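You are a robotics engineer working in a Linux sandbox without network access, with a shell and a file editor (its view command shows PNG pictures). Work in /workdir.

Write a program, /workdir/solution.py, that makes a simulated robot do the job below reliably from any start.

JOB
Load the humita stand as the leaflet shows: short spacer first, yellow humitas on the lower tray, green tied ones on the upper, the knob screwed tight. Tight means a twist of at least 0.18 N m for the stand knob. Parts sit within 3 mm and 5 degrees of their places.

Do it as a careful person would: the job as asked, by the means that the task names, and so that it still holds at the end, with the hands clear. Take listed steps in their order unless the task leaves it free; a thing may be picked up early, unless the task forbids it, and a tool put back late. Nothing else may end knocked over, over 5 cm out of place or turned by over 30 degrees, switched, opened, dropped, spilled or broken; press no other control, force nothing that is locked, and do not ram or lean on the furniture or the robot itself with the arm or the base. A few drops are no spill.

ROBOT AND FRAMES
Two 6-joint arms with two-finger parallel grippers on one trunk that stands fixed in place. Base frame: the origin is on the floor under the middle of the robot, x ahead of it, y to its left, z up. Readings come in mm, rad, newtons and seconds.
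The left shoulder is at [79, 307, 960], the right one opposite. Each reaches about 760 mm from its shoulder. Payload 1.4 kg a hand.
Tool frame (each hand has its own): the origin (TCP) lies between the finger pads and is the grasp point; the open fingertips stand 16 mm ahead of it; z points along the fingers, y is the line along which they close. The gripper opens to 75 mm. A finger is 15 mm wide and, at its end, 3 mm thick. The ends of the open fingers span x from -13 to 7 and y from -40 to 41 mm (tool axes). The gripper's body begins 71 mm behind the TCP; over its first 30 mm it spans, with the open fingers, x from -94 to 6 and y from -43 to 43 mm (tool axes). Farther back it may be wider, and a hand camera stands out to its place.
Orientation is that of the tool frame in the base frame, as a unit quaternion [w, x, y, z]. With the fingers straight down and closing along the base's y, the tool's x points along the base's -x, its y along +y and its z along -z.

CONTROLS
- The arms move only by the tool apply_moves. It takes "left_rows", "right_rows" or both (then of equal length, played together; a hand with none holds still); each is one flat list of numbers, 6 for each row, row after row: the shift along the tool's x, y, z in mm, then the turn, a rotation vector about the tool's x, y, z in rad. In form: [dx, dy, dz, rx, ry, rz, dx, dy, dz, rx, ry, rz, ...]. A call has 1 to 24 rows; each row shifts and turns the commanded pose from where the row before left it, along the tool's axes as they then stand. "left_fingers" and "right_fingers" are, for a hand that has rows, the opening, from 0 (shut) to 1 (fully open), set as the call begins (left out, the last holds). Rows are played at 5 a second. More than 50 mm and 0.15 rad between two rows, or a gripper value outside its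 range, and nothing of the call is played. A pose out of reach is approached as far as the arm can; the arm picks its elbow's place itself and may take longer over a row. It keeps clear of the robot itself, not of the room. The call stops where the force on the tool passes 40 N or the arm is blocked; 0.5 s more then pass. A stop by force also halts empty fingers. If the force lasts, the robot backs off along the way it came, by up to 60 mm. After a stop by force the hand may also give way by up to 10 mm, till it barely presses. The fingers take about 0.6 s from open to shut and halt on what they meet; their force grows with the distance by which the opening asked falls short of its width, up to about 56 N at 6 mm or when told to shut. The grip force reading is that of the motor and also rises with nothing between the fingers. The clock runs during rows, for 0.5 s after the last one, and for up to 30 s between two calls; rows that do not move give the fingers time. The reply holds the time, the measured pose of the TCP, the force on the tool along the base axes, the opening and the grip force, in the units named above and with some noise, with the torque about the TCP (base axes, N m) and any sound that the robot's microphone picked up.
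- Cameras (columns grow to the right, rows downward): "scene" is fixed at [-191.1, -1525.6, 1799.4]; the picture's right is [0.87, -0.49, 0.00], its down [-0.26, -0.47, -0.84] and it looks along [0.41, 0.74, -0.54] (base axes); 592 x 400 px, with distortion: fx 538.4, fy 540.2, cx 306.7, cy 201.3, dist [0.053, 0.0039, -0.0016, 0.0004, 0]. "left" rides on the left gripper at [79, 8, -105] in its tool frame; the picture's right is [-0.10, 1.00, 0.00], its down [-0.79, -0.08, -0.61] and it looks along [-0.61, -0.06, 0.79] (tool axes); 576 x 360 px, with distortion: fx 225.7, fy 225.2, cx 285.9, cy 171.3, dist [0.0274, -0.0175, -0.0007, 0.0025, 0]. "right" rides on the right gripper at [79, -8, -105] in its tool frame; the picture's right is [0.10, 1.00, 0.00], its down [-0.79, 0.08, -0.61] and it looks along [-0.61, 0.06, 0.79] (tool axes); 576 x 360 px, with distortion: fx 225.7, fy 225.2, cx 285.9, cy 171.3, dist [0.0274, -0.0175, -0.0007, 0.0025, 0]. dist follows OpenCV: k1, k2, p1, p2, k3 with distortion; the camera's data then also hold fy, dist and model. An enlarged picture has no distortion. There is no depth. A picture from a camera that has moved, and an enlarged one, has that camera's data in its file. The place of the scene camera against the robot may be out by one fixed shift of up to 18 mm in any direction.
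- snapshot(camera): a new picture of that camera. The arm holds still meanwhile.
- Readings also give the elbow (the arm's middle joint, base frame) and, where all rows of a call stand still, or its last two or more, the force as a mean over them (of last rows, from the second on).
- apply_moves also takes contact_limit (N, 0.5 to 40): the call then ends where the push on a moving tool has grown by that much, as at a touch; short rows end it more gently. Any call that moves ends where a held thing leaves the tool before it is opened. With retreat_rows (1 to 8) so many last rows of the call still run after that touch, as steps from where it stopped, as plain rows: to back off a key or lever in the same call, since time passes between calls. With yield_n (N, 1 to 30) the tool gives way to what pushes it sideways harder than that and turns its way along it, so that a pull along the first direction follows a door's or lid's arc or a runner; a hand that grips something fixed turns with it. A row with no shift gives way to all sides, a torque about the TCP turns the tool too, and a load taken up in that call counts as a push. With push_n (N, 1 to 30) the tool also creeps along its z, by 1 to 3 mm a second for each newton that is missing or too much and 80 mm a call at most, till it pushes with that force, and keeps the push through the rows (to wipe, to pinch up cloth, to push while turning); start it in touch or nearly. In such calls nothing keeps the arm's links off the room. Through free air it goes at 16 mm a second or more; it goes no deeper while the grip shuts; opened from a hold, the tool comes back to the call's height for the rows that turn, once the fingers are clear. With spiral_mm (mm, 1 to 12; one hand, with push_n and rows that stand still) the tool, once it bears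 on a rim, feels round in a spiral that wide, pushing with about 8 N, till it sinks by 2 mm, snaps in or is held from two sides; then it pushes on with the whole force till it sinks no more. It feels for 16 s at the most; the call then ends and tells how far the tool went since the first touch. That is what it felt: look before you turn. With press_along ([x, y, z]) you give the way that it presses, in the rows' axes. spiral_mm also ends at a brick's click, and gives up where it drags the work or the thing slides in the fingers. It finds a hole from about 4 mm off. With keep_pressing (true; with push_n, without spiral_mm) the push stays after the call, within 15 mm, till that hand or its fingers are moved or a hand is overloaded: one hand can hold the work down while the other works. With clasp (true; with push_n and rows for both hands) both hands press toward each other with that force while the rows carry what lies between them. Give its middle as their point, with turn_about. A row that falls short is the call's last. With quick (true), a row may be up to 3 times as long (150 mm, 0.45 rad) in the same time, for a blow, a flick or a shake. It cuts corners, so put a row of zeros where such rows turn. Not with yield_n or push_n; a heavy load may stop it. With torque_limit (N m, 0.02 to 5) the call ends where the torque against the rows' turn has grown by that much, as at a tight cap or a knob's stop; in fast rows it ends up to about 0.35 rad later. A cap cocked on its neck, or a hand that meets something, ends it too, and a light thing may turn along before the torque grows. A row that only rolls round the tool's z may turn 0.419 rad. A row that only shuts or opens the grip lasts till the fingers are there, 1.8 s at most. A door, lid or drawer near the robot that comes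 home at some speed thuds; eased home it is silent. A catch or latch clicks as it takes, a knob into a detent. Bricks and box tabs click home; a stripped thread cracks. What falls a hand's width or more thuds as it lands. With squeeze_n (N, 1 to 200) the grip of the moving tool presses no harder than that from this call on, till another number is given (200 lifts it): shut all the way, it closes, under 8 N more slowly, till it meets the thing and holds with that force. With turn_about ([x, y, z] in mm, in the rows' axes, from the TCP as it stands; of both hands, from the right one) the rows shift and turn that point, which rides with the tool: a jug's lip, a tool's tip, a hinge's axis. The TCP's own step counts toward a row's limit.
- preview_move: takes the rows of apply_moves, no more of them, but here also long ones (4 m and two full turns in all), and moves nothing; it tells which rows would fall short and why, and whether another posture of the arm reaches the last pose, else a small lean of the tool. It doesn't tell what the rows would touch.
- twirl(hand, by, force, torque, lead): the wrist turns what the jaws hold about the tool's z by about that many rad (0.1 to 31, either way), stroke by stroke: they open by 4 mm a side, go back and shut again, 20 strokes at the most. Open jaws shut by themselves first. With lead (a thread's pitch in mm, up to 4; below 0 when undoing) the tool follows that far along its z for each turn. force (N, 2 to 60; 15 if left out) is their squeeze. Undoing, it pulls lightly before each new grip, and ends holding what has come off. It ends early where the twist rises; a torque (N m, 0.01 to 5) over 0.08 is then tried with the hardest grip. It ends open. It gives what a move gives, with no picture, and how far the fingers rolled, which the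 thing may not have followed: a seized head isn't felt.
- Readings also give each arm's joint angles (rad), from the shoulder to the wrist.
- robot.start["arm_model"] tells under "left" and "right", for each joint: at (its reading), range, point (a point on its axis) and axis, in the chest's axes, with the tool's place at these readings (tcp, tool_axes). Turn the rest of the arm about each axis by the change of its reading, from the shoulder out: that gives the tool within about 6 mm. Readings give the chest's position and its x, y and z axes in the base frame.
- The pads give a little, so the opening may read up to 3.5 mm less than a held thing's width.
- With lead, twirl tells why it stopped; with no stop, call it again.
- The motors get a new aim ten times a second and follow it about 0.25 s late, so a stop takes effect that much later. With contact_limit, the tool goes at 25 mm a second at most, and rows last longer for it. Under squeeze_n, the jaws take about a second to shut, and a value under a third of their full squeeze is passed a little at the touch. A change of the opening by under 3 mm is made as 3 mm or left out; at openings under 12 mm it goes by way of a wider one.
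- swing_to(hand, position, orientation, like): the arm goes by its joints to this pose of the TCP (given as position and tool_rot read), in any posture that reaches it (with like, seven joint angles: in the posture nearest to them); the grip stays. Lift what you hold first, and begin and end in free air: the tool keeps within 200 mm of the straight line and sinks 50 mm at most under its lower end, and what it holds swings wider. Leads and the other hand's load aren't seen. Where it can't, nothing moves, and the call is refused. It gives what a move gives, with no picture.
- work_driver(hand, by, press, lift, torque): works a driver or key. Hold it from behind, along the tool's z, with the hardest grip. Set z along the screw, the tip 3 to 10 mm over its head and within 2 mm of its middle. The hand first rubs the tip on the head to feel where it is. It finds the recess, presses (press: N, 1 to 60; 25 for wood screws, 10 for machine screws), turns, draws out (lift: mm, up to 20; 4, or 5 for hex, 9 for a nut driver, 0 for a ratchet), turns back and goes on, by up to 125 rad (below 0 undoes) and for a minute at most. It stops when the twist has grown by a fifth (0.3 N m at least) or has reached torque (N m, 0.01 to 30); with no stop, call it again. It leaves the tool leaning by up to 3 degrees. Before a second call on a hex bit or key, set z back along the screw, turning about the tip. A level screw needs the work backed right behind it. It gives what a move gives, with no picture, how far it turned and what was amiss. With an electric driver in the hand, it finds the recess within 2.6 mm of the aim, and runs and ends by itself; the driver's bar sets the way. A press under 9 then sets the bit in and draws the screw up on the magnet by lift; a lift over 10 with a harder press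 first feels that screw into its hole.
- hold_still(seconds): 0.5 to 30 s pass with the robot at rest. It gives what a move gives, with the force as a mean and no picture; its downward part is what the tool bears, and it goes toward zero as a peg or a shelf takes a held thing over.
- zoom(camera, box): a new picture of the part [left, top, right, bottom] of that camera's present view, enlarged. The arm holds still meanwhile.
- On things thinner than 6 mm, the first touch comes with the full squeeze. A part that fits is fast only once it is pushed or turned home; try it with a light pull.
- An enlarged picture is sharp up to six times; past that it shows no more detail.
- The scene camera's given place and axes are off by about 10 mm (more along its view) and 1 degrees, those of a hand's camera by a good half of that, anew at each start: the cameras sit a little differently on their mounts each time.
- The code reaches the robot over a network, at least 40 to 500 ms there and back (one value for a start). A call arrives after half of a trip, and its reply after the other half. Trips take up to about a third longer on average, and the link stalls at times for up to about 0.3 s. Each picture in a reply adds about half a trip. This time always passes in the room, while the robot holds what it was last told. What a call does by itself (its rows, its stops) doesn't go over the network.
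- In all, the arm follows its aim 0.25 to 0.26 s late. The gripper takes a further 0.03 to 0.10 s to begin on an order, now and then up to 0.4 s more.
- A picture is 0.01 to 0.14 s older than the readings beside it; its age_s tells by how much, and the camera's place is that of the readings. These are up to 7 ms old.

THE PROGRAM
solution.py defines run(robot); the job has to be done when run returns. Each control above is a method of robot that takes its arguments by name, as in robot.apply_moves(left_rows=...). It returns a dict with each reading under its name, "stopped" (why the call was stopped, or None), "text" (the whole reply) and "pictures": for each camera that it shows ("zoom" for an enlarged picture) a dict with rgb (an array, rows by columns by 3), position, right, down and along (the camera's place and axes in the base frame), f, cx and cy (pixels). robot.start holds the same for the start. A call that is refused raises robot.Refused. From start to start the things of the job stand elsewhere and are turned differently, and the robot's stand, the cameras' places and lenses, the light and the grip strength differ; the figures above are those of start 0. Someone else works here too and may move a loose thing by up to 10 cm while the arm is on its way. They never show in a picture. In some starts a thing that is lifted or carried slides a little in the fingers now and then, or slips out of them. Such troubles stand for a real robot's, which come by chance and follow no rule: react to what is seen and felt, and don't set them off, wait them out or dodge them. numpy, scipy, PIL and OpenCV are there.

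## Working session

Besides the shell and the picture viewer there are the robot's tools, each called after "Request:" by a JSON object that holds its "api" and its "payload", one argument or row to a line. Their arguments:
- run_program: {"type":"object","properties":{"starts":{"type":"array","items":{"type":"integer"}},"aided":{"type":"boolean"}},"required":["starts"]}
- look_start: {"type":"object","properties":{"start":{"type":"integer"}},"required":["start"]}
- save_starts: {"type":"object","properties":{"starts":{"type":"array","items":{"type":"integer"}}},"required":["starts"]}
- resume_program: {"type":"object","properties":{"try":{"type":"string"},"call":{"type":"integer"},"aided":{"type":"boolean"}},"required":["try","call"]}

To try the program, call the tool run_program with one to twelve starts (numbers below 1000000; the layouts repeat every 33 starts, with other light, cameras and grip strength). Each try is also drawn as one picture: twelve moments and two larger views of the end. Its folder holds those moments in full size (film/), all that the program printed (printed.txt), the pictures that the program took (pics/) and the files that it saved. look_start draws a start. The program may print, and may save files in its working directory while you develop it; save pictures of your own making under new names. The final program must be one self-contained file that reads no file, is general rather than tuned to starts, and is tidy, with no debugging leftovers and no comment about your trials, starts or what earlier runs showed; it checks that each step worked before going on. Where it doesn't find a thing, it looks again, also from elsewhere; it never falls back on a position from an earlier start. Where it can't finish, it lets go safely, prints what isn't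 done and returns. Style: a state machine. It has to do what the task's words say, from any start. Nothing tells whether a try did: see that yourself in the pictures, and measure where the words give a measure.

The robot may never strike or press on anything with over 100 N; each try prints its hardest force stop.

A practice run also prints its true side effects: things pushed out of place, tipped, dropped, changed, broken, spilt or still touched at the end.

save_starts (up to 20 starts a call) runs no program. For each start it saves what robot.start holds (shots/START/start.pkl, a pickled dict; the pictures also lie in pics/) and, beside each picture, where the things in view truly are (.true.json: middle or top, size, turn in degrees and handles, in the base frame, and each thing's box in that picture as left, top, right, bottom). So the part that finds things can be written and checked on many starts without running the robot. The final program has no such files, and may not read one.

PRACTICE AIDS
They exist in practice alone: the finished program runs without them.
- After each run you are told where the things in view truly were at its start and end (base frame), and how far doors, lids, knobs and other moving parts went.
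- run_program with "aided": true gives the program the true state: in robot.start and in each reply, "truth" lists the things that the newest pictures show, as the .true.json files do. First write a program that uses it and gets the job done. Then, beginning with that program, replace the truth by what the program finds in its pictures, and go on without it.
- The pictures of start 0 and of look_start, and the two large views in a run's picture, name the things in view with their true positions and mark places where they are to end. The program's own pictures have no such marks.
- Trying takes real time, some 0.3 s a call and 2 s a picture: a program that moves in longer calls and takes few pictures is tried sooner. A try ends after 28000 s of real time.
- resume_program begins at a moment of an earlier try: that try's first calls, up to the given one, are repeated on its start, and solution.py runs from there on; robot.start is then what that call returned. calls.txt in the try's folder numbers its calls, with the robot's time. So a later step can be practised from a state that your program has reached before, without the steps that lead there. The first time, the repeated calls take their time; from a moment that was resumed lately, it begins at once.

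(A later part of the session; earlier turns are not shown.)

```bash
cd /workdir && cat src/p1* src/p2*
```

```text
"""Load the humita stand: short spacer, tray, yellow humitas, long spacer, tray, green humitas, knob.

Lengths are in mm, angles in rad, forces in N. Poses are 4 x 4 matrices in the base frame.
"""
import collections
import copy
import itertools

import cv2
import numpy as np
from scipy.optimize import least_squares
from scipy.spatial import cKDTree
from scipy.spatial.transform import Rotation

# ---------------------------------------------------------------- poses

deg = np.radians
norm = np.linalg.norm
UP = np.array([0.0, 0.0, 1.0])


def pose(position=(0, 0, 0), turn=(0, 0, 0)):
    """Pose from a position and a rotation vector."""
    T = np.eye(4)
    T[:3, :3] = cv2.Rodrigues(np.array(turn, float))[0]
    T[:3, 3] = position
    return T


def shift(x=0.0, y=0.0, z=0.0):
    T = np.zeros(np.broadcast(x, y, z).shape + (4, 4)) + np.eye(4)
    T[..., 0, 3], T[..., 1, 3], T[..., 2, 3] = x, y, z
    return T


def spin(axis, angle):
    """Turn about the x (0), y (1) or z (2) axis; the angle may be an array."""
    T = np.zeros(np.shape(angle) + (4, 4)) + np.eye(4)
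    i, j = (axis + 1) % 3, (axis + 2) % 3
    T[..., i, i] = T[..., j, j] = np.cos(angle)
    T[..., j, i] = np.sin(angle)
    T[..., i, j] = -np.sin(angle)
    return T


def inv(T):
    return np.linalg.inv(T)


def apply(T, points):
    return np.asarray(points, float) @ np.swapaxes(T[..., :3, :3], -1, -2) + (
        T[..., None, :3, 3] if T.ndim > 2 else T[:3, 3])


def turn_of(T):
    return Rotation.from_matrix(T[..., :3, :3]).as_rotvec()


def yaw_of(T):
    return np.arctan2(T[..., 1, 0] - T[..., 0, 1], T[..., 0, 0] + T[..., 1, 1])


def tilt_of(T):
    return np.arccos(np.clip(T[..., 2, 2], -1, 1))


def upright(x, y, z, yaw=0.0):
    return shift(x, y, z) @ spin(2, yaw)


def pointing(azimuth, tilt):
    """Tool orientation: fingers down, leaning by tilt toward the azimuth, closing level."""
    return spin(2, azimuth) @ spin(1, np.pi - np.asarray(tilt))


def heading(vector):
    return np.arctan2(vector[..., 1], vector[..., 0])


def wrap(angle, period=2 * np.pi):
    return (angle + period / 2) % period - period / 2


def ring(radius, z=0.0, count=48):
    a = np.arange(count) * 2 * np.pi / count
    return np.c_[radius * np.cos(a), radius * np.sin(a), np.full(count, z)]


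def grid(*axes):
    """All combinations of the axes' values, as one flat array for each axis."""
    return [g.ravel() for g in np.meshgrid(*axes, indexing='ij')]


# ---------------------------------------------------------------- kinematics
# Joints: azimuth, shoulder, elbow, wrist pitch, wrist yaw, roll; the same signs on both arms.

SIGN = {'left': 1, 'right': -1}
UPPER, FORE, WRIST, ELBOW_BEND = 264.0, 252.25, 74.0, 0.24
WRIST_IN_TOOL = np.array([-44.04, 0.0, -166.3])
Q_MIN = np.array([-2.0, -1.2, 0.55, -1.5, -1.45, -2.02])
Q_MAX = np.array([2.0, 1.95, 2.8, 1.49, 1.45, 2.0])
COMMAND_MIN, COMMAND_MAX = Q_MIN - (0, 0, 0.22, 0.03, 0.05, 0.03), Q_MAX + (0, 0.05, 0.1, 0.03, 0.05, 0.04)


def shoulder(side):
    return np.array([60.0, 300.0 * SIGN[side], 960.0])


def chain(side, q):
    """Frames of the six joints and of the tool."""
    q = np.moveaxis(np.asarray(q, float), -1, 0)
    frames = [shift(*shoulder(side)) @ spin(2, q[0])]
    frames.append(frames[-1] @ shift(x=20) @ spin(1, q[1]))
    frames.append(frames[-1] @ shift(z=UPPER) @ spin(1, q[2] - ELBOW_BEND))
    frames.append(frames[-1] @ shift(z=FORE) @ spin(1, q[3] + ELBOW_BEND))
    frames.append(frames[-1] @ shift(z=WRIST) @ spin(0, q[4]))
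    frames.append(frames[-1] @ spin(2, q[5]))
    return frames + [frames[-1] @ shift(*-WRIST_IN_TOOL)]


def forward(side, q):
    return chain(side, q)[-1]


def inverse(side, T):
    """Joints for a tool pose; a pose beyond reach gives an elbow angle below its range."""
    w = T[..., :3, 3] + T[..., :3, :3] @ WRIST_IN_TOOL - shoulder(side)
    azimuth = np.arctan2(w[..., 1], w[..., 0])
    M = spin(2, -azimuth) @ T
    pitch = np.arctan2(M[..., 0, 2], M[..., 2, 2]) % (2 * np.pi)
    r = np.hypot(w[..., 0], w[..., 1]) - 20 - WRIST * np.sin(pitch)
    z = w[..., 2] - WRIST * np.cos(pitch)
    c = (r * r + z * z - UPPER ** 2 - FORE ** 2) / (2 * UPPER * FORE)
    bend = np.where(c > 1, 1 - c - 1.0, np.arccos(np.clip(c, -1, 1)))
    lift = np.arctan2(r, z) - np.arctan2(FORE * np.sin(bend), UPPER + FORE * np.cos(bend))
    return np.stack([azimuth, lift, bend + ELBOW_BEND, pitch - lift - bend - ELBOW_BEND,
                     -np.arcsin(np.clip(M[..., 1, 2], -1, 1)), np.arctan2(M[..., 1, 0], M[..., 1, 1])], -1)


def jacobian(side, q, point=(0, 0, 0)):
    """Shift (rows 0-2) of a point of the tool, and turn (rows 3-5), for each joint's motion."""
    frames = chain(side, q)
    tip = frames[-1][..., :3, :3] @ np.array(point, float) + frames[-1][..., :3, 3]
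    axes = [F[..., :3, k] for F, k in zip(frames, (2, 1, 1, 1, 0, 2))]
    return np.stack([np.concatenate([np.cross(a, tip - F[..., :3, 3]), a], -1)
                     for F, a in zip(frames, axes)], -1)


def joint_room(q):
    """Least distance of the joints from the ends of their ranges."""
    return np.minimum(q - Q_MIN, Q_MAX - q).min(-1)


# ---------------------------------------------------------------- the arm's true pose

CAMERA_MOUNT = {'left': pose((79.3, 7.7, -104.2), (-0.496, -0.548, 1.602)),
                'right': pose((79.1, -7.7, -104.0), (-0.533, -0.484, 1.4155))}
STIFFNESS = np.array([80, 80, 80, 10, 10, 10.0])                 # N m / rad
FRICTION = np.array([5.5, 7, 7.5, 10.8, 11, 10.5]) * 1e-3        # lag of a moving joint without load
FRICTION_GROWTH = np.array([0, 1.7, 1.7, 8, 8, 0]) * 1e-3        # and for each N m that it bears
DROOP = np.array([0, 3.4, 3.3, -1, 0, 0]) * 1e-3
BACKLASH = np.array([2.7, 1.5, 0.8, 1.4, 1.8, 0.9]) * 1e-3
MOST_SAG = 62.0                                                  # a greater lead of the command counts as a blocked arm
MID_POSTURE = np.array([0, 0.7, 1.3, 0.9, 0, 0])


class Calibration:
    """How the true tool and camera poses follow from an arm's joint readings."""

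    PARTS = dict(base_turn=[0.015] * 3, base_shift=[15.0] * 3, mount_turn=[0.012] * 3,
                 mount_shift=[4.0] * 3, offset=[1e-4] + [0.045] * 5, gain=[0.005] * 5 + [0.001],
                 sag=[1e-6, 0.001, 0.001, 0.01, 0.01, 0.003], backlash=[0.0005] * 6)
    SPREAD = np.concatenate(list(PARTS.values()))

    def __init__(self, side, x=None):
        self.side = side
        self.x = np.zeros(len(self.SPREAD)) if x is None else x
        ends = np.cumsum([len(v) for v in self.PARTS.values()])
        self.part = dict(zip(self.PARTS, np.split(self.x * self.SPREAD, ends[:-1])))
        centre = shoulder(side) + (400, 0, -150)
        self.base = pose(centre + self.part['base_shift'], self.part['base_turn']) @ shift(*-centre)
        self.mount = pose(self.part['mount_shift'], self.part['mount_turn']) @ CAMERA_MOUNT[side]

    def torque(self, q):
        """Rough torque of the arm's own weight at each joint."""
        hand = -0.009 * jacobian(self.side, q, (-34, 0, -96))[..., 2, :]
        fore = 2.5 * np.sin(q[..., 1] + q[..., 2] - ELBOW_BEND)
        hand[..., 1] += fore + 6.2 * np.sin(q[..., 1])
        hand[..., 2] += fore
        return hand

    def error(self, q, torque, play):
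        p = self.part
        return (p['offset'] + p['gain'] * (q - MID_POSTURE) + p['sag'] * torque
                - (BACKLASH + p['backlash']) * play)

    def tool(self, q, play=0.0, torque=None):
        torque = self.torque(q) if torque is None else torque
        return self.base @ forward(self.side, q + self.error(q, torque, play))

    def joints(self, T, play=0.0):
        """Joint readings at which the tool truly has pose T."""
        true = inverse(self.side, inv(self.base) @ T)
        q = true - self.part['offset']
        return true - self.error(q, self.torque(q), play)


# ---------------------------------------------------------------- moving an arm

class Trouble(Exception):
    """A step did not work out as it should."""


def play_after(play, path):
    """Where the joints sit in their backlash once they have gone this way."""
    for step in np.diff(path, axis=0):
        play = np.clip(play + step / np.maximum(BACKLASH, 0.002), -1, 1)
    return play


class Arm:
    """Joint-space control of one soft arm, with its friction and the sag under a load made good."""

    def __init__(self, robot, side):
        self.robot, self.side = robot, side
        self.cal = Calibration(side)
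        self.q = None
        self.play = np.zeros(6)             # where each joint sits in its backlash, -1 to 1
        self.weight = 0.0                   # of what the hand holds
        self.push = np.zeros(3)             # the force that the hand is to exert besides
        self.held = None
        self.opening = 75.0
        self.samples, self.table_colour = [], None      # pictures of the table, and its colour in them
        self.read(robot.start)
        self.command = self.q.copy()
        self.anchored = False               # whether the robot's own aim is known to equal the command

    def read(self, reply):
        side, s = self.side, SIGN[self.side]
        j = reply[side + '_joint angles']
        q = np.array([-s * j[0], j[1], j[3], j[4], -s * (j[5] - np.pi / 2), -s * j[6]])
        J = jacobian(side, q)[:3]
        miss = reply[side + '_position'] - forward(side, q)[:3, 3]
        q += J.T @ np.linalg.solve(J @ J.T + 200.0 ** 2 * np.eye(3), miss)
        if self.q is not None:
            self.play = play_after(self.play, [self.q, q])
        self.q = q
        self.force = np.array(reply[side + '_contact_force'])
        self.moment = np.array(reply[side + '_moment'])
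        self.width = reply[side + '_gripper_width']
        self.clock = reply['clock']
        self.reply = reply

    @property
    def tool(self):
        return self.cal.tool(self.q, self.play)

    def load(self, q):
        """Torque at each joint from the push, and from as much of the held weight as the arm can bear."""
        J = jacobian(self.side, q)[..., :3, :] * 1e-3
        give = norm(J @ (J[..., 2, :] / STIFFNESS)[..., None], axis=-2) * 1e3
        return -np.minimum(self.weight, MOST_SAG / give) * J[..., 2, :] - self.push @ J

    def sag(self, q):
        """What the command needs beyond the joints' angles to hold them there, friction apart."""
        return -self.load(q) / STIFFNESS - DROOP

    def friction(self, q):
        return FRICTION + FRICTION_GROWTH * np.abs(self.cal.torque(q) + self.load(q))

    @property
    def lag(self):
        """How far the command is ahead of the joints, beyond what the load explains."""
        return self.command - self.q - self.sag(self.q)

    def anchor(self):
        """Give the arm an absolute aim, so that the commanded pose is known from here on."""
        aim, s = np.clip(self.q + self.sag(self.q), COMMAND_MIN, COMMAND_MAX), SIGN[self.side]
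        T = forward(self.side, aim)
        x, y, z, w = Rotation.from_matrix(T[:3, :3]).as_quat().tolist()
        like = np.array([-s * aim[0], aim[1], 0, aim[2], aim[3], np.pi / 2 - s * aim[4], -s * aim[5]])
        try:
            self.read(self.robot.swing_to(hand=self.side, position=T[:3, 3].tolist(),
                                          orientation=[w, x, y, z], like=like.tolist()))
        except self.robot.Refused:
            return
        self.command, self.anchored = aim, not self.reply['stopped']

    def send(self, commands, wait=0, opening=None, **options):
        """Play joint commands as rows. Returns why the arm did not get through them, or None."""
        if not self.anchored:
            self.anchor()
        steps = []
        for q in np.clip(np.reshape(commands, (-1, 6)), COMMAND_MIN, COMMAND_MAX):
            before = steps[-1] if steps else self.command
            move = inv(forward(self.side, before)) @ forward(self.side, q)
            count = int(max(norm(move[:3, 3]) / 44, norm(turn_of(move)) / 0.135)) + 1
            steps += [before + (q - before) * k / count for k in range(1, count + 1)]
        steps += [steps[-1] if steps else self.command] * wait
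        if opening is not None:
            self.opening = opening
            options[self.side + '_fingers'] = float(np.clip(opening / 75, 0, 1))
        for part in np.array_split(steps, (len(steps) + 23) // 24):
            poses = forward(self.side, np.vstack([self.command, part]))
            moves = inv(poses[:-1]) @ poses[1:]
            rows = np.round(np.c_[moves[:, :3, 3], turn_of(moves)], 7)
            self.read(self.robot.apply_moves(**{self.side + '_rows': rows.ravel().tolist()}, **options))
            self.command = part[-1]
            why = self.reply['stopped'] or next((key for key in self.reply if 'out of reach' in key), None)
            if why:
                self.command, self.anchored = self.q.copy(), False
                return why
        return None

    def commands(self, rows):
        """Commands that draw the joints, against their friction, through these angles."""
        lead, last, commands = self.lag, self.q.copy(), []
        for q, sag, friction in zip(rows, self.sag(rows), self.friction(rows)):
            moved = np.abs(q - last) > 0.0015
            lead = np.where(moved, 0.95 * friction * np.sign(q - last), lead)
            last = np.where(moved, q, last)
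            commands.append(last + lead + sag)
        return commands

    def follow(self, waypoints, speed=200.0, wait=0, **options):
        """Move through joint waypoints, starting and ending gently."""
        if not self.anchored:
            self.anchor()
        path = np.vstack([self.q, waypoints])
        fine = np.vstack([np.linspace(a, b, 6, endpoint=False) for a, b in zip(path, path[1:])] + [path[-1]])
        length = np.r_[0, np.cumsum(np.maximum(norm(np.diff(forward(self.side, fine)[:, :3, 3], axis=0), axis=1),
                                               norm(np.diff(fine, axis=0), axis=1) * 200) + 1e-6)]
        count = int(length[-1] / (speed / 5)) + 1
        weights = np.ones(count + 2 * (count > 1))
        weights[0], weights[-1] = 0.6, 0.25
        weights[-2:-1] = 0.6
        marks = np.cumsum(weights) / weights.sum() * length[-1]
        rows = np.stack([np.interp(marks, length, fine[:, j]) for j in range(6)], -1)
        play, why = self.play, self.send(self.commands(rows), wait, **options)
        if not why:
            self.play = play_after(play, np.vstack([path[0], rows + np.outer(marks / marks[-1], self.q - rows[-1])]))
        return why

    def through(self, poses):
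        """Joint waypoints for a series of tool poses that begins near the present one."""
        q = self.cal.joints(poses, self.play)
        return self.cal.joints(poses, np.clip(self.play + (q - self.q) / np.maximum(2 * BACKLASH, 0.004), -1, 1))

    def glide(self, T, speed=60.0, wait=0, **options):
        """Move the tool in a straight line."""
        start = self.tool
        turn, way = turn_of(inv(start) @ T), T[:3, 3] - start[:3, 3]
        count = int(max(norm(way) / 12, norm(turn) / 0.1)) + 1
        path = self.through(np.array([shift(*way * k / count) @ start @ pose(turn=turn * k / count)
                                      for k in range(1, count + 1)]))
        if joint_room(path).min() < -0.17:
            raise Trouble('a pose is out of reach')
        why = self.follow(path, speed, wait, **options)
        if why and 'out of reach' in why:
            why = self.follow(path[norm(path - self.q, axis=1).argmin():], speed, wait, **options)
        self.check_hold()
        if why and 'out of reach' not in why:
            raise Trouble('the %s arm was stopped: %s' % (self.side, why))

    def miss(self, T, point=(0, 0, 0)):
        """How far a point of the tool is from where it would be at pose T."""
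        return norm(apply(T, point) - apply(self.tool, point))

    def settle(self, T, level=0.8, height=1.5, turn=deg(1.0), point=(0, 0, 0), tries=6):
        """Correct the tool's pose till a point of it is within the tolerances. True on success."""
        scale = 1 / np.array([level, level, height, turn, turn, turn])
        boost = np.zeros(6)
        for attempt in range(tries + 1):
            now = self.tool
            miss = np.r_[apply(T, point) - apply(now, point), turn_of(T @ inv(now))] * scale
            if max(norm(miss[:2]), abs(miss[2]), norm(miss[3:])) < 1:
                return True
            if attempt < tries:
                lag, friction, before = self.lag, self.friction(self.q), self.q.copy()
                step = self.best_step(jacobian(self.side, self.q, point) * scale[:, None], miss, lag)
                way = np.sign(step)
                slack = np.where(way * lag > 0.5 * friction, 0.5, 1) * np.maximum(0, 0.85 * friction - way * lag)
                step += way * BACKLASH * (1 - way * self.play)
                most = 1.5 * friction + 0.008
                self.send([self.q + step + self.sag(self.q) + np.clip(lag + way * (slack + boost), -most, most)], wait=1)
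                stuck = (way != 0) & (way * (self.q - before) < 0.3 * np.abs(step))
                boost = np.where(stuck, boost + 0.08 * friction, 0)
        return False

    @staticmethod
    def best_step(J, miss, lag):
        """Joint step that promises the least miss, given that each joint that moves is a little off."""
        best, best_cost = np.zeros(6), np.inf
        for use in np.array(list(itertools.product((False, True), repeat=6))[1:]):
            step = np.zeros(6)
            step[use] = np.linalg.lstsq(J[:, use], miss, rcond=None)[0]
            doubt = np.where(step * lag > 0, 0.0014, 0.0024) * use
            cost = norm(J @ step - miss) ** 2 + norm(J * doubt) ** 2
            if cost < best_cost:
                best, best_cost = step, cost
        return best

    def rest(self, rows=2, **options):
        return self.send([], rows, **options)

    def check_hold(self):
        """Raise Trouble if the fingers are no longer as far apart as the held thing is wide."""
        if self.held and self.width < 0.6 * GRIPS[self.held.kind].width:
            kind, self.held, self.weight = self.held.kind, None, 0.0
            raise Trouble('the %s is not in the hand' % kind)
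```

```bash
cd /workdir && cat src/p3* src/p4*
```

```text
# ---------------------------------------------------------------- pictures

HAND_PICTURE = (576, 360)


class View:
    """One undistorted picture, with the arm's state when it was taken."""

    def __init__(self, picture, arm=None):
        self.rgb = np.asarray(picture['rgb'])
        self.f, self.centre = picture['f'], np.array([picture['cx'], picture['cy']])
        self.size = np.array(self.rgb.shape[1::-1])
        self.arm, self.layers, self.screens = arm, {}, []       # screens: convex clouds that bar the view
        self.given = shift(*picture['position'])
        U, _, V = np.linalg.svd(np.array([picture['right'], picture['down'], picture['along']]).T)
        self.given[:3, :3] = U @ V
        if arm:
            self.q = inverse(arm.side, self.given @ inv(CAMERA_MOUNT[arm.side]))
            self.play = np.clip(arm.play + (self.q - arm.q) / 0.004, -1, 1)
            self.width = arm.width
        self.update()

    def update(self):
        """Take over the arm's newest calibration."""
        if self.arm:
            self.tool = self.arm.cal.tool(self.q, self.play)
            self.camera = self.tool @ self.arm.cal.mount
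        else:
            self.camera = self.given
        self.eye = self.camera[:3, 3]

    def depth(self, points):
        return (np.asarray(points, float) - self.eye) @ self.camera[:3, 2]

    def project(self, points):
        p = (np.asarray(points, float) - self.eye) @ self.camera[:3, :3]
        return self.centre + self.f * p[..., :2] / np.maximum(p[..., 2:], 1.0)

    def sharpness(self, points):
        """Pixels a millimetre on level ground at these points."""
        far = norm(points - self.eye, axis=-1)
        return self.f / far * np.sqrt(np.abs(self.eye[2] - points[..., 2]) / far)

    def flatten(self, image, plane, xs, ys, fill=0):
        """The image as it lies on the z = 0 plane of a pose; rows are ys, columns xs."""
        X, Y = np.meshgrid(xs, ys)
        uv = self.project(apply(plane, np.stack([X, Y, 0 * X], -1))).astype('f4')
        return cv2.remap(image, uv[..., 0], uv[..., 1], cv2.INTER_LINEAR, borderValue=fill)


def photograph(arm, points=None):
    """A picture from the hand's camera, enlarged round the given points."""
    size = np.array(HAND_PICTURE)
    centre, half = size / 2, size / 2
    if points is not None:
        lens = arm.robot.start['pictures'][arm.side]
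        p = apply(inv(arm.tool @ arm.cal.mount), points)
        uv = np.clip(lens['f'] * p[:, :2] / np.maximum(p[:, 2:], 1) + (lens['cx'], lens['cy']), 0, size)
        half = size / 2 * np.clip((np.ptp(uv, axis=0) / size).max(), 1 / 6, 1)
        centre = np.clip((uv.min(0) + uv.max(0)) / 2, half, size - half)
    box = np.round(np.r_[centre - half, centre + half]).astype(int)
    return View(arm.robot.zoom(camera=arm.side, box=box.tolist())['pictures']['zoom'], arm)


# ---------------------------------------------------------------- the trays' holes as a marker

TABLE = 740.0
TRAY_FLOOR = 3.3
HOLES = np.vstack([ring(12.0 * k, TRAY_FLOOR, n) for k, n in enumerate((12, 16, 24, 28, 36, 40, 48, 56), 2)])
HOLE_RADIUS = norm(HOLES[:, :2], axis=1)


def dark_spots(view, plane):
    """Centres of small dark spots on a plane, and a map of the nearness to one (1 mm a cell)."""
    cell, blur = 0.5, 3.0
    axis = np.arange(-175, 175, cell)
    grey = view.flatten(view.rgb.astype('f4').mean(2), plane, axis, axis)
    smooth = cv2.GaussianBlur(np.log(grey + 8), (0, 0), blur)
    xx, yy, xy = (cv2.Sobel(smooth, cv2.CV_32F, *order) / 4 for order in ((2, 0), (0, 2), (1, 1)))
    pit = ((xx + yy) / 2 - np.hypot((xx - yy) / 2, xy)) * blur ** 2
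    peaks = (pit == cv2.dilate(pit, np.ones((9, 9)))) & (pit > 0.05)
    peaks[[0, -1]] = peaks[:, [0, -1]] = False
    y, x = np.nonzero(peaks)

    def between(a, b, c):
        return np.clip(0.5 * (a - c) / (a - 2 * b + c - 1e-9), -1, 1)

    spots = np.c_[axis[x] + cell * between(pit[y, x - 1], pit[y, x], pit[y, x + 1]),
                  axis[y] + cell * between(pit[y - 1, x], pit[y, x], pit[y + 1, x])]
    away = cv2.distanceTransform((~peaks).astype('u1'), cv2.DIST_L2, 5) * cell
    return spots, np.exp(-(away[::2, ::2] / 2.2) ** 2)


def match_holes(spots, nearness, span, scales):
    """Pair the spots with the pattern of holes: (holes found, their spots, the homography)."""
    middle, guesses = len(nearness) // 2, []
    inner = HOLES[HOLE_RADIUS < (61 if len(scales) > 1 else 97), :2]
    for scale, yaw in zip(*grid(scales, deg(np.arange(-45, 45, 3 if len(scales) > 1 else 1.5)))):
        A = scale * spin(2, yaw)[:2, :2]
        votes = sum(nearness[y - span:y + span, x - span:x + span]
                    for x, y in np.round(inner @ A.T).astype(int) + middle)
        y, x = np.unravel_index(votes.argmax(), votes.shape)
        guesses.append((votes.max(), np.block([[A, np.array([[x - span], [y - span]])], [0, 0, 1]])))
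    tree, best = cKDTree(spots), (np.zeros(0, int), None, None)
    for _, H in sorted(guesses, key=lambda g: -g[0])[:20]:
        for reach, tolerance in ((49, 4), (61, 3), (73, 3), (85, 2.5), (97, 2), (109, 1.5), (109, 1)):
            holes = HOLES[HOLE_RADIUS < reach, :2]
            away, index = tree.query(cv2.perspectiveTransform(holes[None], H)[0])
            found = np.nonzero(away < tolerance)[0]
            if len(found) < 14:
                continue
            if reach < 70:
                H[:2] = np.linalg.lstsq(np.c_[holes[found], np.ones(len(found))], spots[index[found]], rcond=None)[0].T
            else:
                better = cv2.findHomography(holes[found], spots[index[found]])[0]
                H = H if better is None else better
        if len(found) > len(best[0]):
            best = (found, spots[index[found]], H)
    return best


def find_tray(view, guess, span=12, least=45):
    """A tray's pose from its holes, and how many were seen; its yaw is the one nearest the guess."""
    plane = guess @ shift(z=TRAY_FLOOR)
    spots, nearness = dark_spots(view, plane)
    if len(spots) < least:
        return None, 0
    found, seen, H = match_holes(spots, nearness, span, (0.93, 1, 1.07) if span > 20 else (1,))
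    if len(found) < max(least, 0.4 * (norm(spots, axis=1) < 110).sum()):
        return None, 0
    rays = apply(inv(view.camera) @ plane, np.c_[seen, np.zeros(len(seen))])
    start = guess @ upright(H[0, 2], H[1, 2], 0, np.arctan2(H[1, 0] - H[0, 1], H[0, 0] + H[1, 1]))

    def misses(x):
        p = apply(inv(view.camera) @ start @ pose(x[:3], x[3:] / 100), HOLES[found])
        return (p[:, :2] - rays[:, :2] / rays[:, 2:] * p[:, 2:]).ravel()

    fit = least_squares(misses, np.zeros(6), loss='soft_l1', f_scale=0.1)
    if np.median(np.abs(fit.fun)) > 0.22:
        return None, 0
    return start @ pose(fit.x[:3], fit.x[3:] / 100), len(found)


class Calibrator:
    """Fits both arms' calibrations, and the poses of trays at rest, to the sightings of those trays."""

    def __init__(self, arms):
        self.arms = arms
        self.markers = []       # [pose, whether it lies flat on the table]
        self.sightings = []     # (view, marker's index, its pose in the camera's frame, holes seen)

    def add_marker(self, T, on_table):
        self.markers.append([upright(*T[:2, 3], TABLE, yaw_of(T)) if on_table else T, on_table])
        return len(self.markers) - 1

    def add(self, view, marker, T, count):
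        self.sightings.append((view, marker, inv(view.camera) @ T, count))

    def count(self, arm):
        return sum(view.arm is arm for view, *_ in self.sightings)

    def solve(self):
        """Returns the misses of the sightings, in units of what is usual."""
        size, groups = len(Calibration.SPREAD), []
        for arm in self.arms:
            own = [s for s in self.sightings if s[0].arm is arm]
            if own:
                q, seen = np.array([s[0].q for s in own]), np.array([s[2] for s in own])
                doubt = np.sqrt(1 + (norm(seen[:, :3, 3], axis=1) / 400) ** 4 + 40 / np.array([s[3] for s in own]))
                groups.append((arm, q, np.array([s[0].play for s in own]), arm.cal.torque(q),
                               [s[1] for s in own], seen, doubt))
        free = np.array([(1, 1, 0, 0, 0, 1) if flat else (1,) * 6 for _, flat in self.markers])

        def markers(x):
            moves = x[size * len(groups):].reshape(-1, 6) * free
            return np.array([T @ pose(m[:3], m[3:] / 200) for (T, _), m in zip(self.markers, moves)])

        def misses(x):
            back, parts = inv(markers(x)), []
            for k, (arm, q, play, torque, index, seen, doubt) in enumerate(groups):
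                cal = Calibration(arm.side, x[k * size:(k + 1) * size])
                D = back[index] @ cal.tool(q, play, torque) @ cal.mount @ seen
                turn = np.c_[D[:, 2, 1] - D[:, 1, 2], D[:, 0, 2] - D[:, 2, 0], D[:, 1, 0] - D[:, 0, 1]] / 2
                parts.append(np.c_[D[:, :3, 3] / 0.35, turn / 0.0012] / doubt[:, None])
            return np.vstack(parts)

        def cost(x):
            return np.r_[(misses(x) * trust[:, None]).ravel(), x[:size * len(groups)], x[size * len(groups):] * 1e-3]

        x = np.concatenate([g[0].cal.x for g in groups] + [np.zeros(free.size)])
        trust = np.ones(len(self.sightings))
        for _ in range(3):
            r = cost(x)
            J = np.array([cost(x + 1e-4 * e) - r for e in np.eye(len(x))]).T / 1e-4
            x = x - np.linalg.lstsq(J, r, rcond=None)[0]
            trust = 1 / np.sqrt(1 + (misses(x) ** 2).mean(1) / 6)
        left = misses(x)
        for marker, T in zip(self.markers, markers(x)):
            marker[0] = T
        for k, group in enumerate(groups):
            group[0].cal = Calibration(group[0].side, x[k * size:(k + 1) * size])
        return left


# ---------------------------------------------------------------- things, and the room they take

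ROD_TOP = 146.0
HUMITAS = ('yellow humita', 'green humita')
SPACERS = ('short spacer', 'long spacer')
SMALL = HUMITAS + SPACERS + ('knob',)
# Upright prisms with rounded corners: half length, half width, radius, height.
SHAPES = {'foot': [(0, 0, 70, 10), (0, 0, 7.5, ROD_TOP)], 'tray': [(0, 0, 119, 11), (0, 0, 14, 30)],
          'short spacer': [(0, 0, 12, 22)], 'long spacer': [(0, 0, 12, 36)], 'knob': [(0, 0, 18, 33)],
          'yellow humita': [(35, 12, 10, 25)], 'green humita': [(35, 12, 10, 25)], 'board': [(160, 52.5, 0, 6)]}
POCKETS = spin(2, np.arange(4) * np.pi / 2) @ upright(74.5, 0, TRAY_FLOOR, np.pi / 2)
FENCES = [(0, -26, 30, 1.25), (0, 26, 30, 1.25), (-48.5, 0, 1.25, 15), (48.5, 0, 1.25, 15)]     # middle, half sizes
TABLE_PRISM = (0, 0, 0, 5000, 5000, 0, TABLE)
BODY_PRISMS = [(0, 0, 0, 150, 435, 0, 855), (60, 300, 0, 0, 0, 55, 990), (60, -300, 0, 0, 0, 55, 990)]


class Thing:
    """A loose thing; its pose has the origin in the middle of its underside."""

    def __init__(self, kind, T):
        self.kind, self.pose = kind, T
        self.height = SHAPES[kind][-1][3]
        self.grasp = None       # the tool's pose in the thing's frame, while it is held
        self.fitted = False     # whether it has its place on the stand
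        self.layings = 0        # how often it has been laid in a pocket
        self.drift = np.zeros(3)        # how far from the pocket's middle it has ended, in sum

    @property
    def xy(self):
        return self.pose[:2, 3]

    def prisms(self, T=None):
        """Rows of x, y, yaw, half length, half width, radius, top."""
        T = self.pose if T is None else T
        return [(T[0, 3], T[1, 3], yaw_of(T), a, b, r, T[2, 3] + h) for a, b, r, h in SHAPES[self.kind]]

    @property
    def on_table(self):
        return self.pose[2, 3] < TABLE + 10

    def rim(self, z=0.0, grow=0.0):
        """Points round its footprint, in its own frame."""
        a, b, r, _ = SHAPES[self.kind][0]
        points = ring(r + grow + 1e-3, z, 12 if r < 30 else 36) @ spin(2, 0.01)[:3, :3]
        points[:, :2] += np.sign(points[:, :2]) * (a, b)
        return np.vstack([points, (points + np.roll(points, 1, 0)) / 2]) if a else points

    def hull(self, margin=0.0, T=None):
        """Points round its body, in the base frame."""
        points = np.vstack([self.rim(0, margin), self.rim(min(self.height, 36), margin)])
        return apply(self.pose if T is None else T, points)

    def underside(self):
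        """Spheres (x, y, z, radius) that stand for it while it is carried."""
        rim = self.rim()
        scales = np.arange(1, 0, -20 / norm(rim[0]))
        points = np.vstack([rim * s for s in scales])
        return np.c_[points, np.zeros(len(points))]


def side_gaps(points, prisms):
    """Level distance of each point (last but one axis) from each prism (last axis); negative inside."""
    p = np.asarray(prisms, 'f4').reshape(-1, 7)
    points = np.asarray(points, 'f4')
    dx, dy = points[..., 0, None] - p[:, 0], points[..., 1, None] - p[:, 1]
    c, s = np.cos(p[:, 2]), np.sin(p[:, 2])
    u, v = np.abs(dx * c + dy * s) - p[:, 3], np.abs(dy * c - dx * s) - p[:, 4]
    return np.hypot(np.maximum(u, 0), np.maximum(v, 0)) + np.minimum(np.maximum(u, v), 0) - p[:, 5]


def gaps(spheres, prisms):
    """Least gap between a set of spheres and each prism."""
    side = side_gaps(spheres, prisms)
    above = spheres[..., 2, None].astype('f4') - np.asarray(prisms, 'f4').reshape(-1, 7)[:, 6]
    apart = np.where((side > 0) & (above > 0), np.hypot(side, above), np.maximum(side, above))
    return (apart - spheres[..., 3, None].astype('f4')).min(-2)


def hidden(eye, points, prisms):
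    """Whether the line of sight from an eye to each point passes through one of the prisms."""
    prisms, way = np.reshape(prisms, (-1, 7)), eye[..., None, :] - points
    rays = points[:, None] + np.geomspace(0.003, 0.9, 60)[:, None] * way[..., None, :]
    return ((side_gaps(rays, prisms) < 1) & (rays[..., 2:] < prisms[:, 6] + 1)).any((-1, -2))


def carry(T, spheres):
    centres = apply(T, spheres[:, :3])
    return np.concatenate([centres, np.broadcast_to(spheres[:, 3:], centres.shape[:-1] + (1,))], -1)


# A finger's cross-sections: z, its edge at -x, its thickness.
FINGER = np.array([(16, -13, 3), (8, -17, 5), (0, -23, 7), (-10, -31, 10), (-20, -40, 13), (-35, -55, 17),
                   (-50, -70, 21), (-62, -94, 23)], float)


def finger_points(opening, side):
    return np.array([(x, side * (opening / 2 + y), z) for z, back, thick in FINGER
                     for x, y in ((7, 0), (7, thick), ((7 + back) / 2, thick), (back, thick / 2), (back, 0))])


def hand_spheres(side, opening):
    fingers = np.vstack([finger_points(opening, 1), finger_points(opening, -1)])
    body = [(x, y, -78, 15) for x in (-82, -57, -32, -7) for y in (-30, -10, 10, 30)]
    motor = [(-44, 0, z, 30) for z in (-110, -140)]
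    camera = [(x, 4 * SIGN[side], -122, 9) for x in (5, 25, 45, 62)] + [(90, 8 * SIGN[side], -121, 19)]
    return np.vstack([np.c_[fingers, np.zeros(len(fingers))], body, motor, camera])


def arm_spheres(side, T, opening):
    """Spheres that cover hand, wrist and forearm at these tool poses."""
    frames = chain(side, inverse(side, T))
    return np.concatenate([carry(T, hand_spheres(side, opening)),
                           carry(frames[4], np.array([(-55, 0, 0, 36), (0, 0, 0, 36), (55, 0, 0, 36)], float)),
                           carry(frames[2], np.array([(0, 0, z, 42) for z in (100, 150, 200, FORE)]))], -2)


def body_gap(side, q):
    """Gap between the hand and the robot's own body, as the robot reckons it from its readings."""
    return gaps(carry(forward(side, q), hand_spheres(side, 75)[-17:]), BODY_PRISMS).min(-1)


class World:
    """What is known of the table: its things and how far back it is free."""

    def __init__(self, things=(), back=520.0, corners=None):
        self.things, self.back, self.corners = list(things), back, corners

    def changed(self, without=(), plus=()):
        """A world to plan in, with some things taken away and others added."""
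        return World([t for t in self.things if t not in without] + list(plus), self.back, self.corners)

    def inside_table(self, points):
        """How far points lie inside the table top's edges."""
        along = np.roll(self.corners, -1, 0) - self.corners
        inward = along[:, ::-1] * (1, -1) / norm(along, axis=1, keepdims=True)
        inward *= np.sign(((self.corners.mean(0) - self.corners) * inward).sum(1, keepdims=True))
        return (points[..., :2] @ inward.T - (self.corners * inward).sum(1)).min(-1)

    def support(self, kind, T):
        """Height at which a thing rests here, and whether it lies aslant on a board's edge."""
        boards, tray = [b.prisms()[0] for b in self.of('board')], self.top_tray()
        if tray and kind in SMALL and norm(T[:2, 3] - tray.xy) < 112 and T[2, 3] > TABLE + 20:
            return apply(tray.pose, apply(inv(tray.pose), T[:3, 3]) * (1, 1, 0) + TRAY_FLOOR * UP)[2], True
        if kind == 'board' or not boards:
            return TABLE, False
        rim = Thing(kind, T).rim(grow=-4)
        share = (side_gaps(apply(T, np.vstack([rim, 0.6 * rim, 0.3 * rim])), boards).min(-1) < 0).mean()
        if kind not in HUMITAS:
            return TABLE + 6 * (share > 0.5), False
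        return TABLE + min(6, 40 * share, 2.5 + 6 * share), 0 < share < 0.7

    def of(self, *kinds):
        return [t for t in self.things if t.kind in kinds]

    def loose(self, *kinds):
        return [t for t in self.of(*kinds) if not t.fitted]

    def on_stand(self):
        return [t for t in self.things if t.kind == 'foot' or not t.on_table]

    def top_tray(self):
        return max((t for t in self.of('tray') if t.fitted), key=lambda t: t.pose[2, 3], default=None)

    def move_stand(self, T):
        """Give the foot a new pose, and all that it carries with it."""
        move = T @ inv(self.of('foot')[0].pose)
        for thing in self.on_stand():
            thing.pose = move @ thing.pose

    def move_top_tray(self, T):
        """Give the top tray a new pose; the stand beneath shifts with it, and what lies on it also turns."""
        tray = self.top_tray()
        self.move_stand(shift(*T[:2, 3] - tray.xy) @ self.of('foot')[0].pose)
        move, floor = T @ inv(tray.pose), tray.pose[2, 3] - 10
        for thing in [tray] + [t for t in self.of(*HUMITAS) if t.pose[2, 3] > floor]:
            thing.pose = move @ thing.pose

    def prisms(self, without=()):
        room = [TABLE_PRISM, *BODY_PRISMS, (self.back + 525, 0, 0, 500, 2000, 0, TABLE + 70),
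                (self.back + 560, 0, 0, 500, 2000, 0, 1500)]
        return room + [p for t in self.things if t not in without for p in t.prisms()]

    def clearance(self, arm, T, opening, without=(), held=None):
        """Least gap between the arm, with what it holds, and everything else."""
        spheres = arm_spheres(arm.side, T, opening)
        if held:
            spheres = np.concatenate([spheres, carry(T @ inv(held.grasp), held.underside())], -2)
        return gaps(spheres, self.prisms(tuple(without) + (held,))).min(-1)

    def raised(self, arm, T, z):
        """T at another height, drawn toward the shoulder as far as the arm needs."""
        inward = (shoulder(arm.side) - T[:3, 3]) * (1, 1, 0)
        poses = shift(*(np.arange(0, 260, 6.0) * inward[:, None] / norm(inward))) @ shift(z=z - T[2, 3]) @ T
        elbow = arm.cal.joints(poses)[:, 2]
        return poses[np.argmax(elbow > min(Q_MIN[2] + 0.1, max(arm.cal.joints(T)[2], Q_MIN[2]) - 0.02))]

    def route(self, arm, T, margin=16.0):
        """Joint waypoints to T: up, across and down, as low as is safe."""
        start, width = arm.tool, max(arm.width, arm.opening)
        ends = self.clearance(arm, np.array([start, T]), width, held=arm.held)
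        across = np.r_[np.zeros(4), np.ones(24), np.zeros(5)][:, None]
        for z in np.arange(min(start[2, 3], T[2, 3]), 1120, 15):
            a, b = self.raised(arm, start, max(z, start[2, 3])), self.raised(arm, T, max(z, T[2, 3]))
            q = arm.cal.joints(np.array([start + (a - start) * k / 5 for k in range(1, 6)]
                                        + [b + (T - b) * k / 5 for k in range(6)]))
            path = np.clip(np.vstack([q[:4], np.linspace(q[4], q[5], 24), q[6:]]), Q_MIN - 0.02, Q_MAX + 0.02)
            poses = arm.cal.tool(path)
            way = norm(poses[:, None, :3, 3] - [start[:3, 3], T[:3, 3]], axis=2)
            need = np.minimum(margin, (ends - 1.5 + 0.5 * way * across).min(1))
            if (self.clearance(arm, poses, width, held=arm.held) > need).all():
                return path
        raise Trouble('no free way for the %s arm' % arm.side)

    def barriers(self, T):
        """Prisms of the fences, the hub and the rod, if they may hide a part of a thing at this pose."""
        tray = self.top_tray()
        if not tray or T[2, 3] < tray.pose[2, 3] - 10:
            return []
        fences = [(*apply(P, (x, y, 0))[:2], yaw_of(P), a, b, 0, apply(P, (x, y, 8))[2])
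                  for P in tray.pose @ POCKETS for x, y, a, b in FENCES]
        return fences + [t.prisms()[-1] for t in [tray] + self.of('foot') if norm(t.xy - T[:2, 3]) > 20]

    def viewpoint(self, arm, target, distance, steep, turn=0.0, without=(), spread=15.0):
        """Tool pose from which the camera sees a point above the fingers, and the cost of that compromise.

        Best is the given distance and elevation, from the side of the shoulder turned by turn."""
        bearing = heading(target - shoulder(arm.side))
        far, rise, side, ahead = grid(distance * np.array([0.8, 1, 1.25, 1.6]), deg(np.arange(20, 81, 10)),
                                      deg(np.arange(-75, 76, 15)), deg([11, 18, 25]))
        turned = pointing(bearing + side, np.pi / 2 - rise - ahead)
        eye = target - far[:, None] * np.c_[np.cos(rise) * np.cos(bearing + side),
                                            np.cos(rise) * np.sin(bearing + side), -np.sin(rise)]
        poses = shift(*(eye - apply(turned, [arm.cal.mount[:3, 3]])[:, 0]).T) @ turned
        q = arm.cal.joints(poses)
        cost = (np.abs(np.log(far / distance)) * 2 + np.abs(rise - steep) * 2 + np.abs(side - turn) * 1.5
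                + np.abs(ahead - deg(18)) + norm(q - arm.q, axis=1) * 0.15 + 100 * (joint_room(q) < 0.05)
                + 100 * (body_gap(arm.side, q) < 15))
        best = np.argsort(cost)[:120]
        points = target + ring(spread, 0, 8)
        seen = apply(inv(poses[best] @ arm.cal.mount), points)
        prisms = [p for t in self.things if t not in without for p in t.prisms()] + BODY_PRISMS
        lost = hidden(eye[best], points, prisms) | (seen[..., 1] < -0.7 * seen[..., 2])
        cost = cost[best] + 100 * (self.clearance(arm, poses[best], 75, held=arm.held) < 20) + 4 * lost.mean(1)
        return poses[best[cost.argmin()]], cost.min()
```

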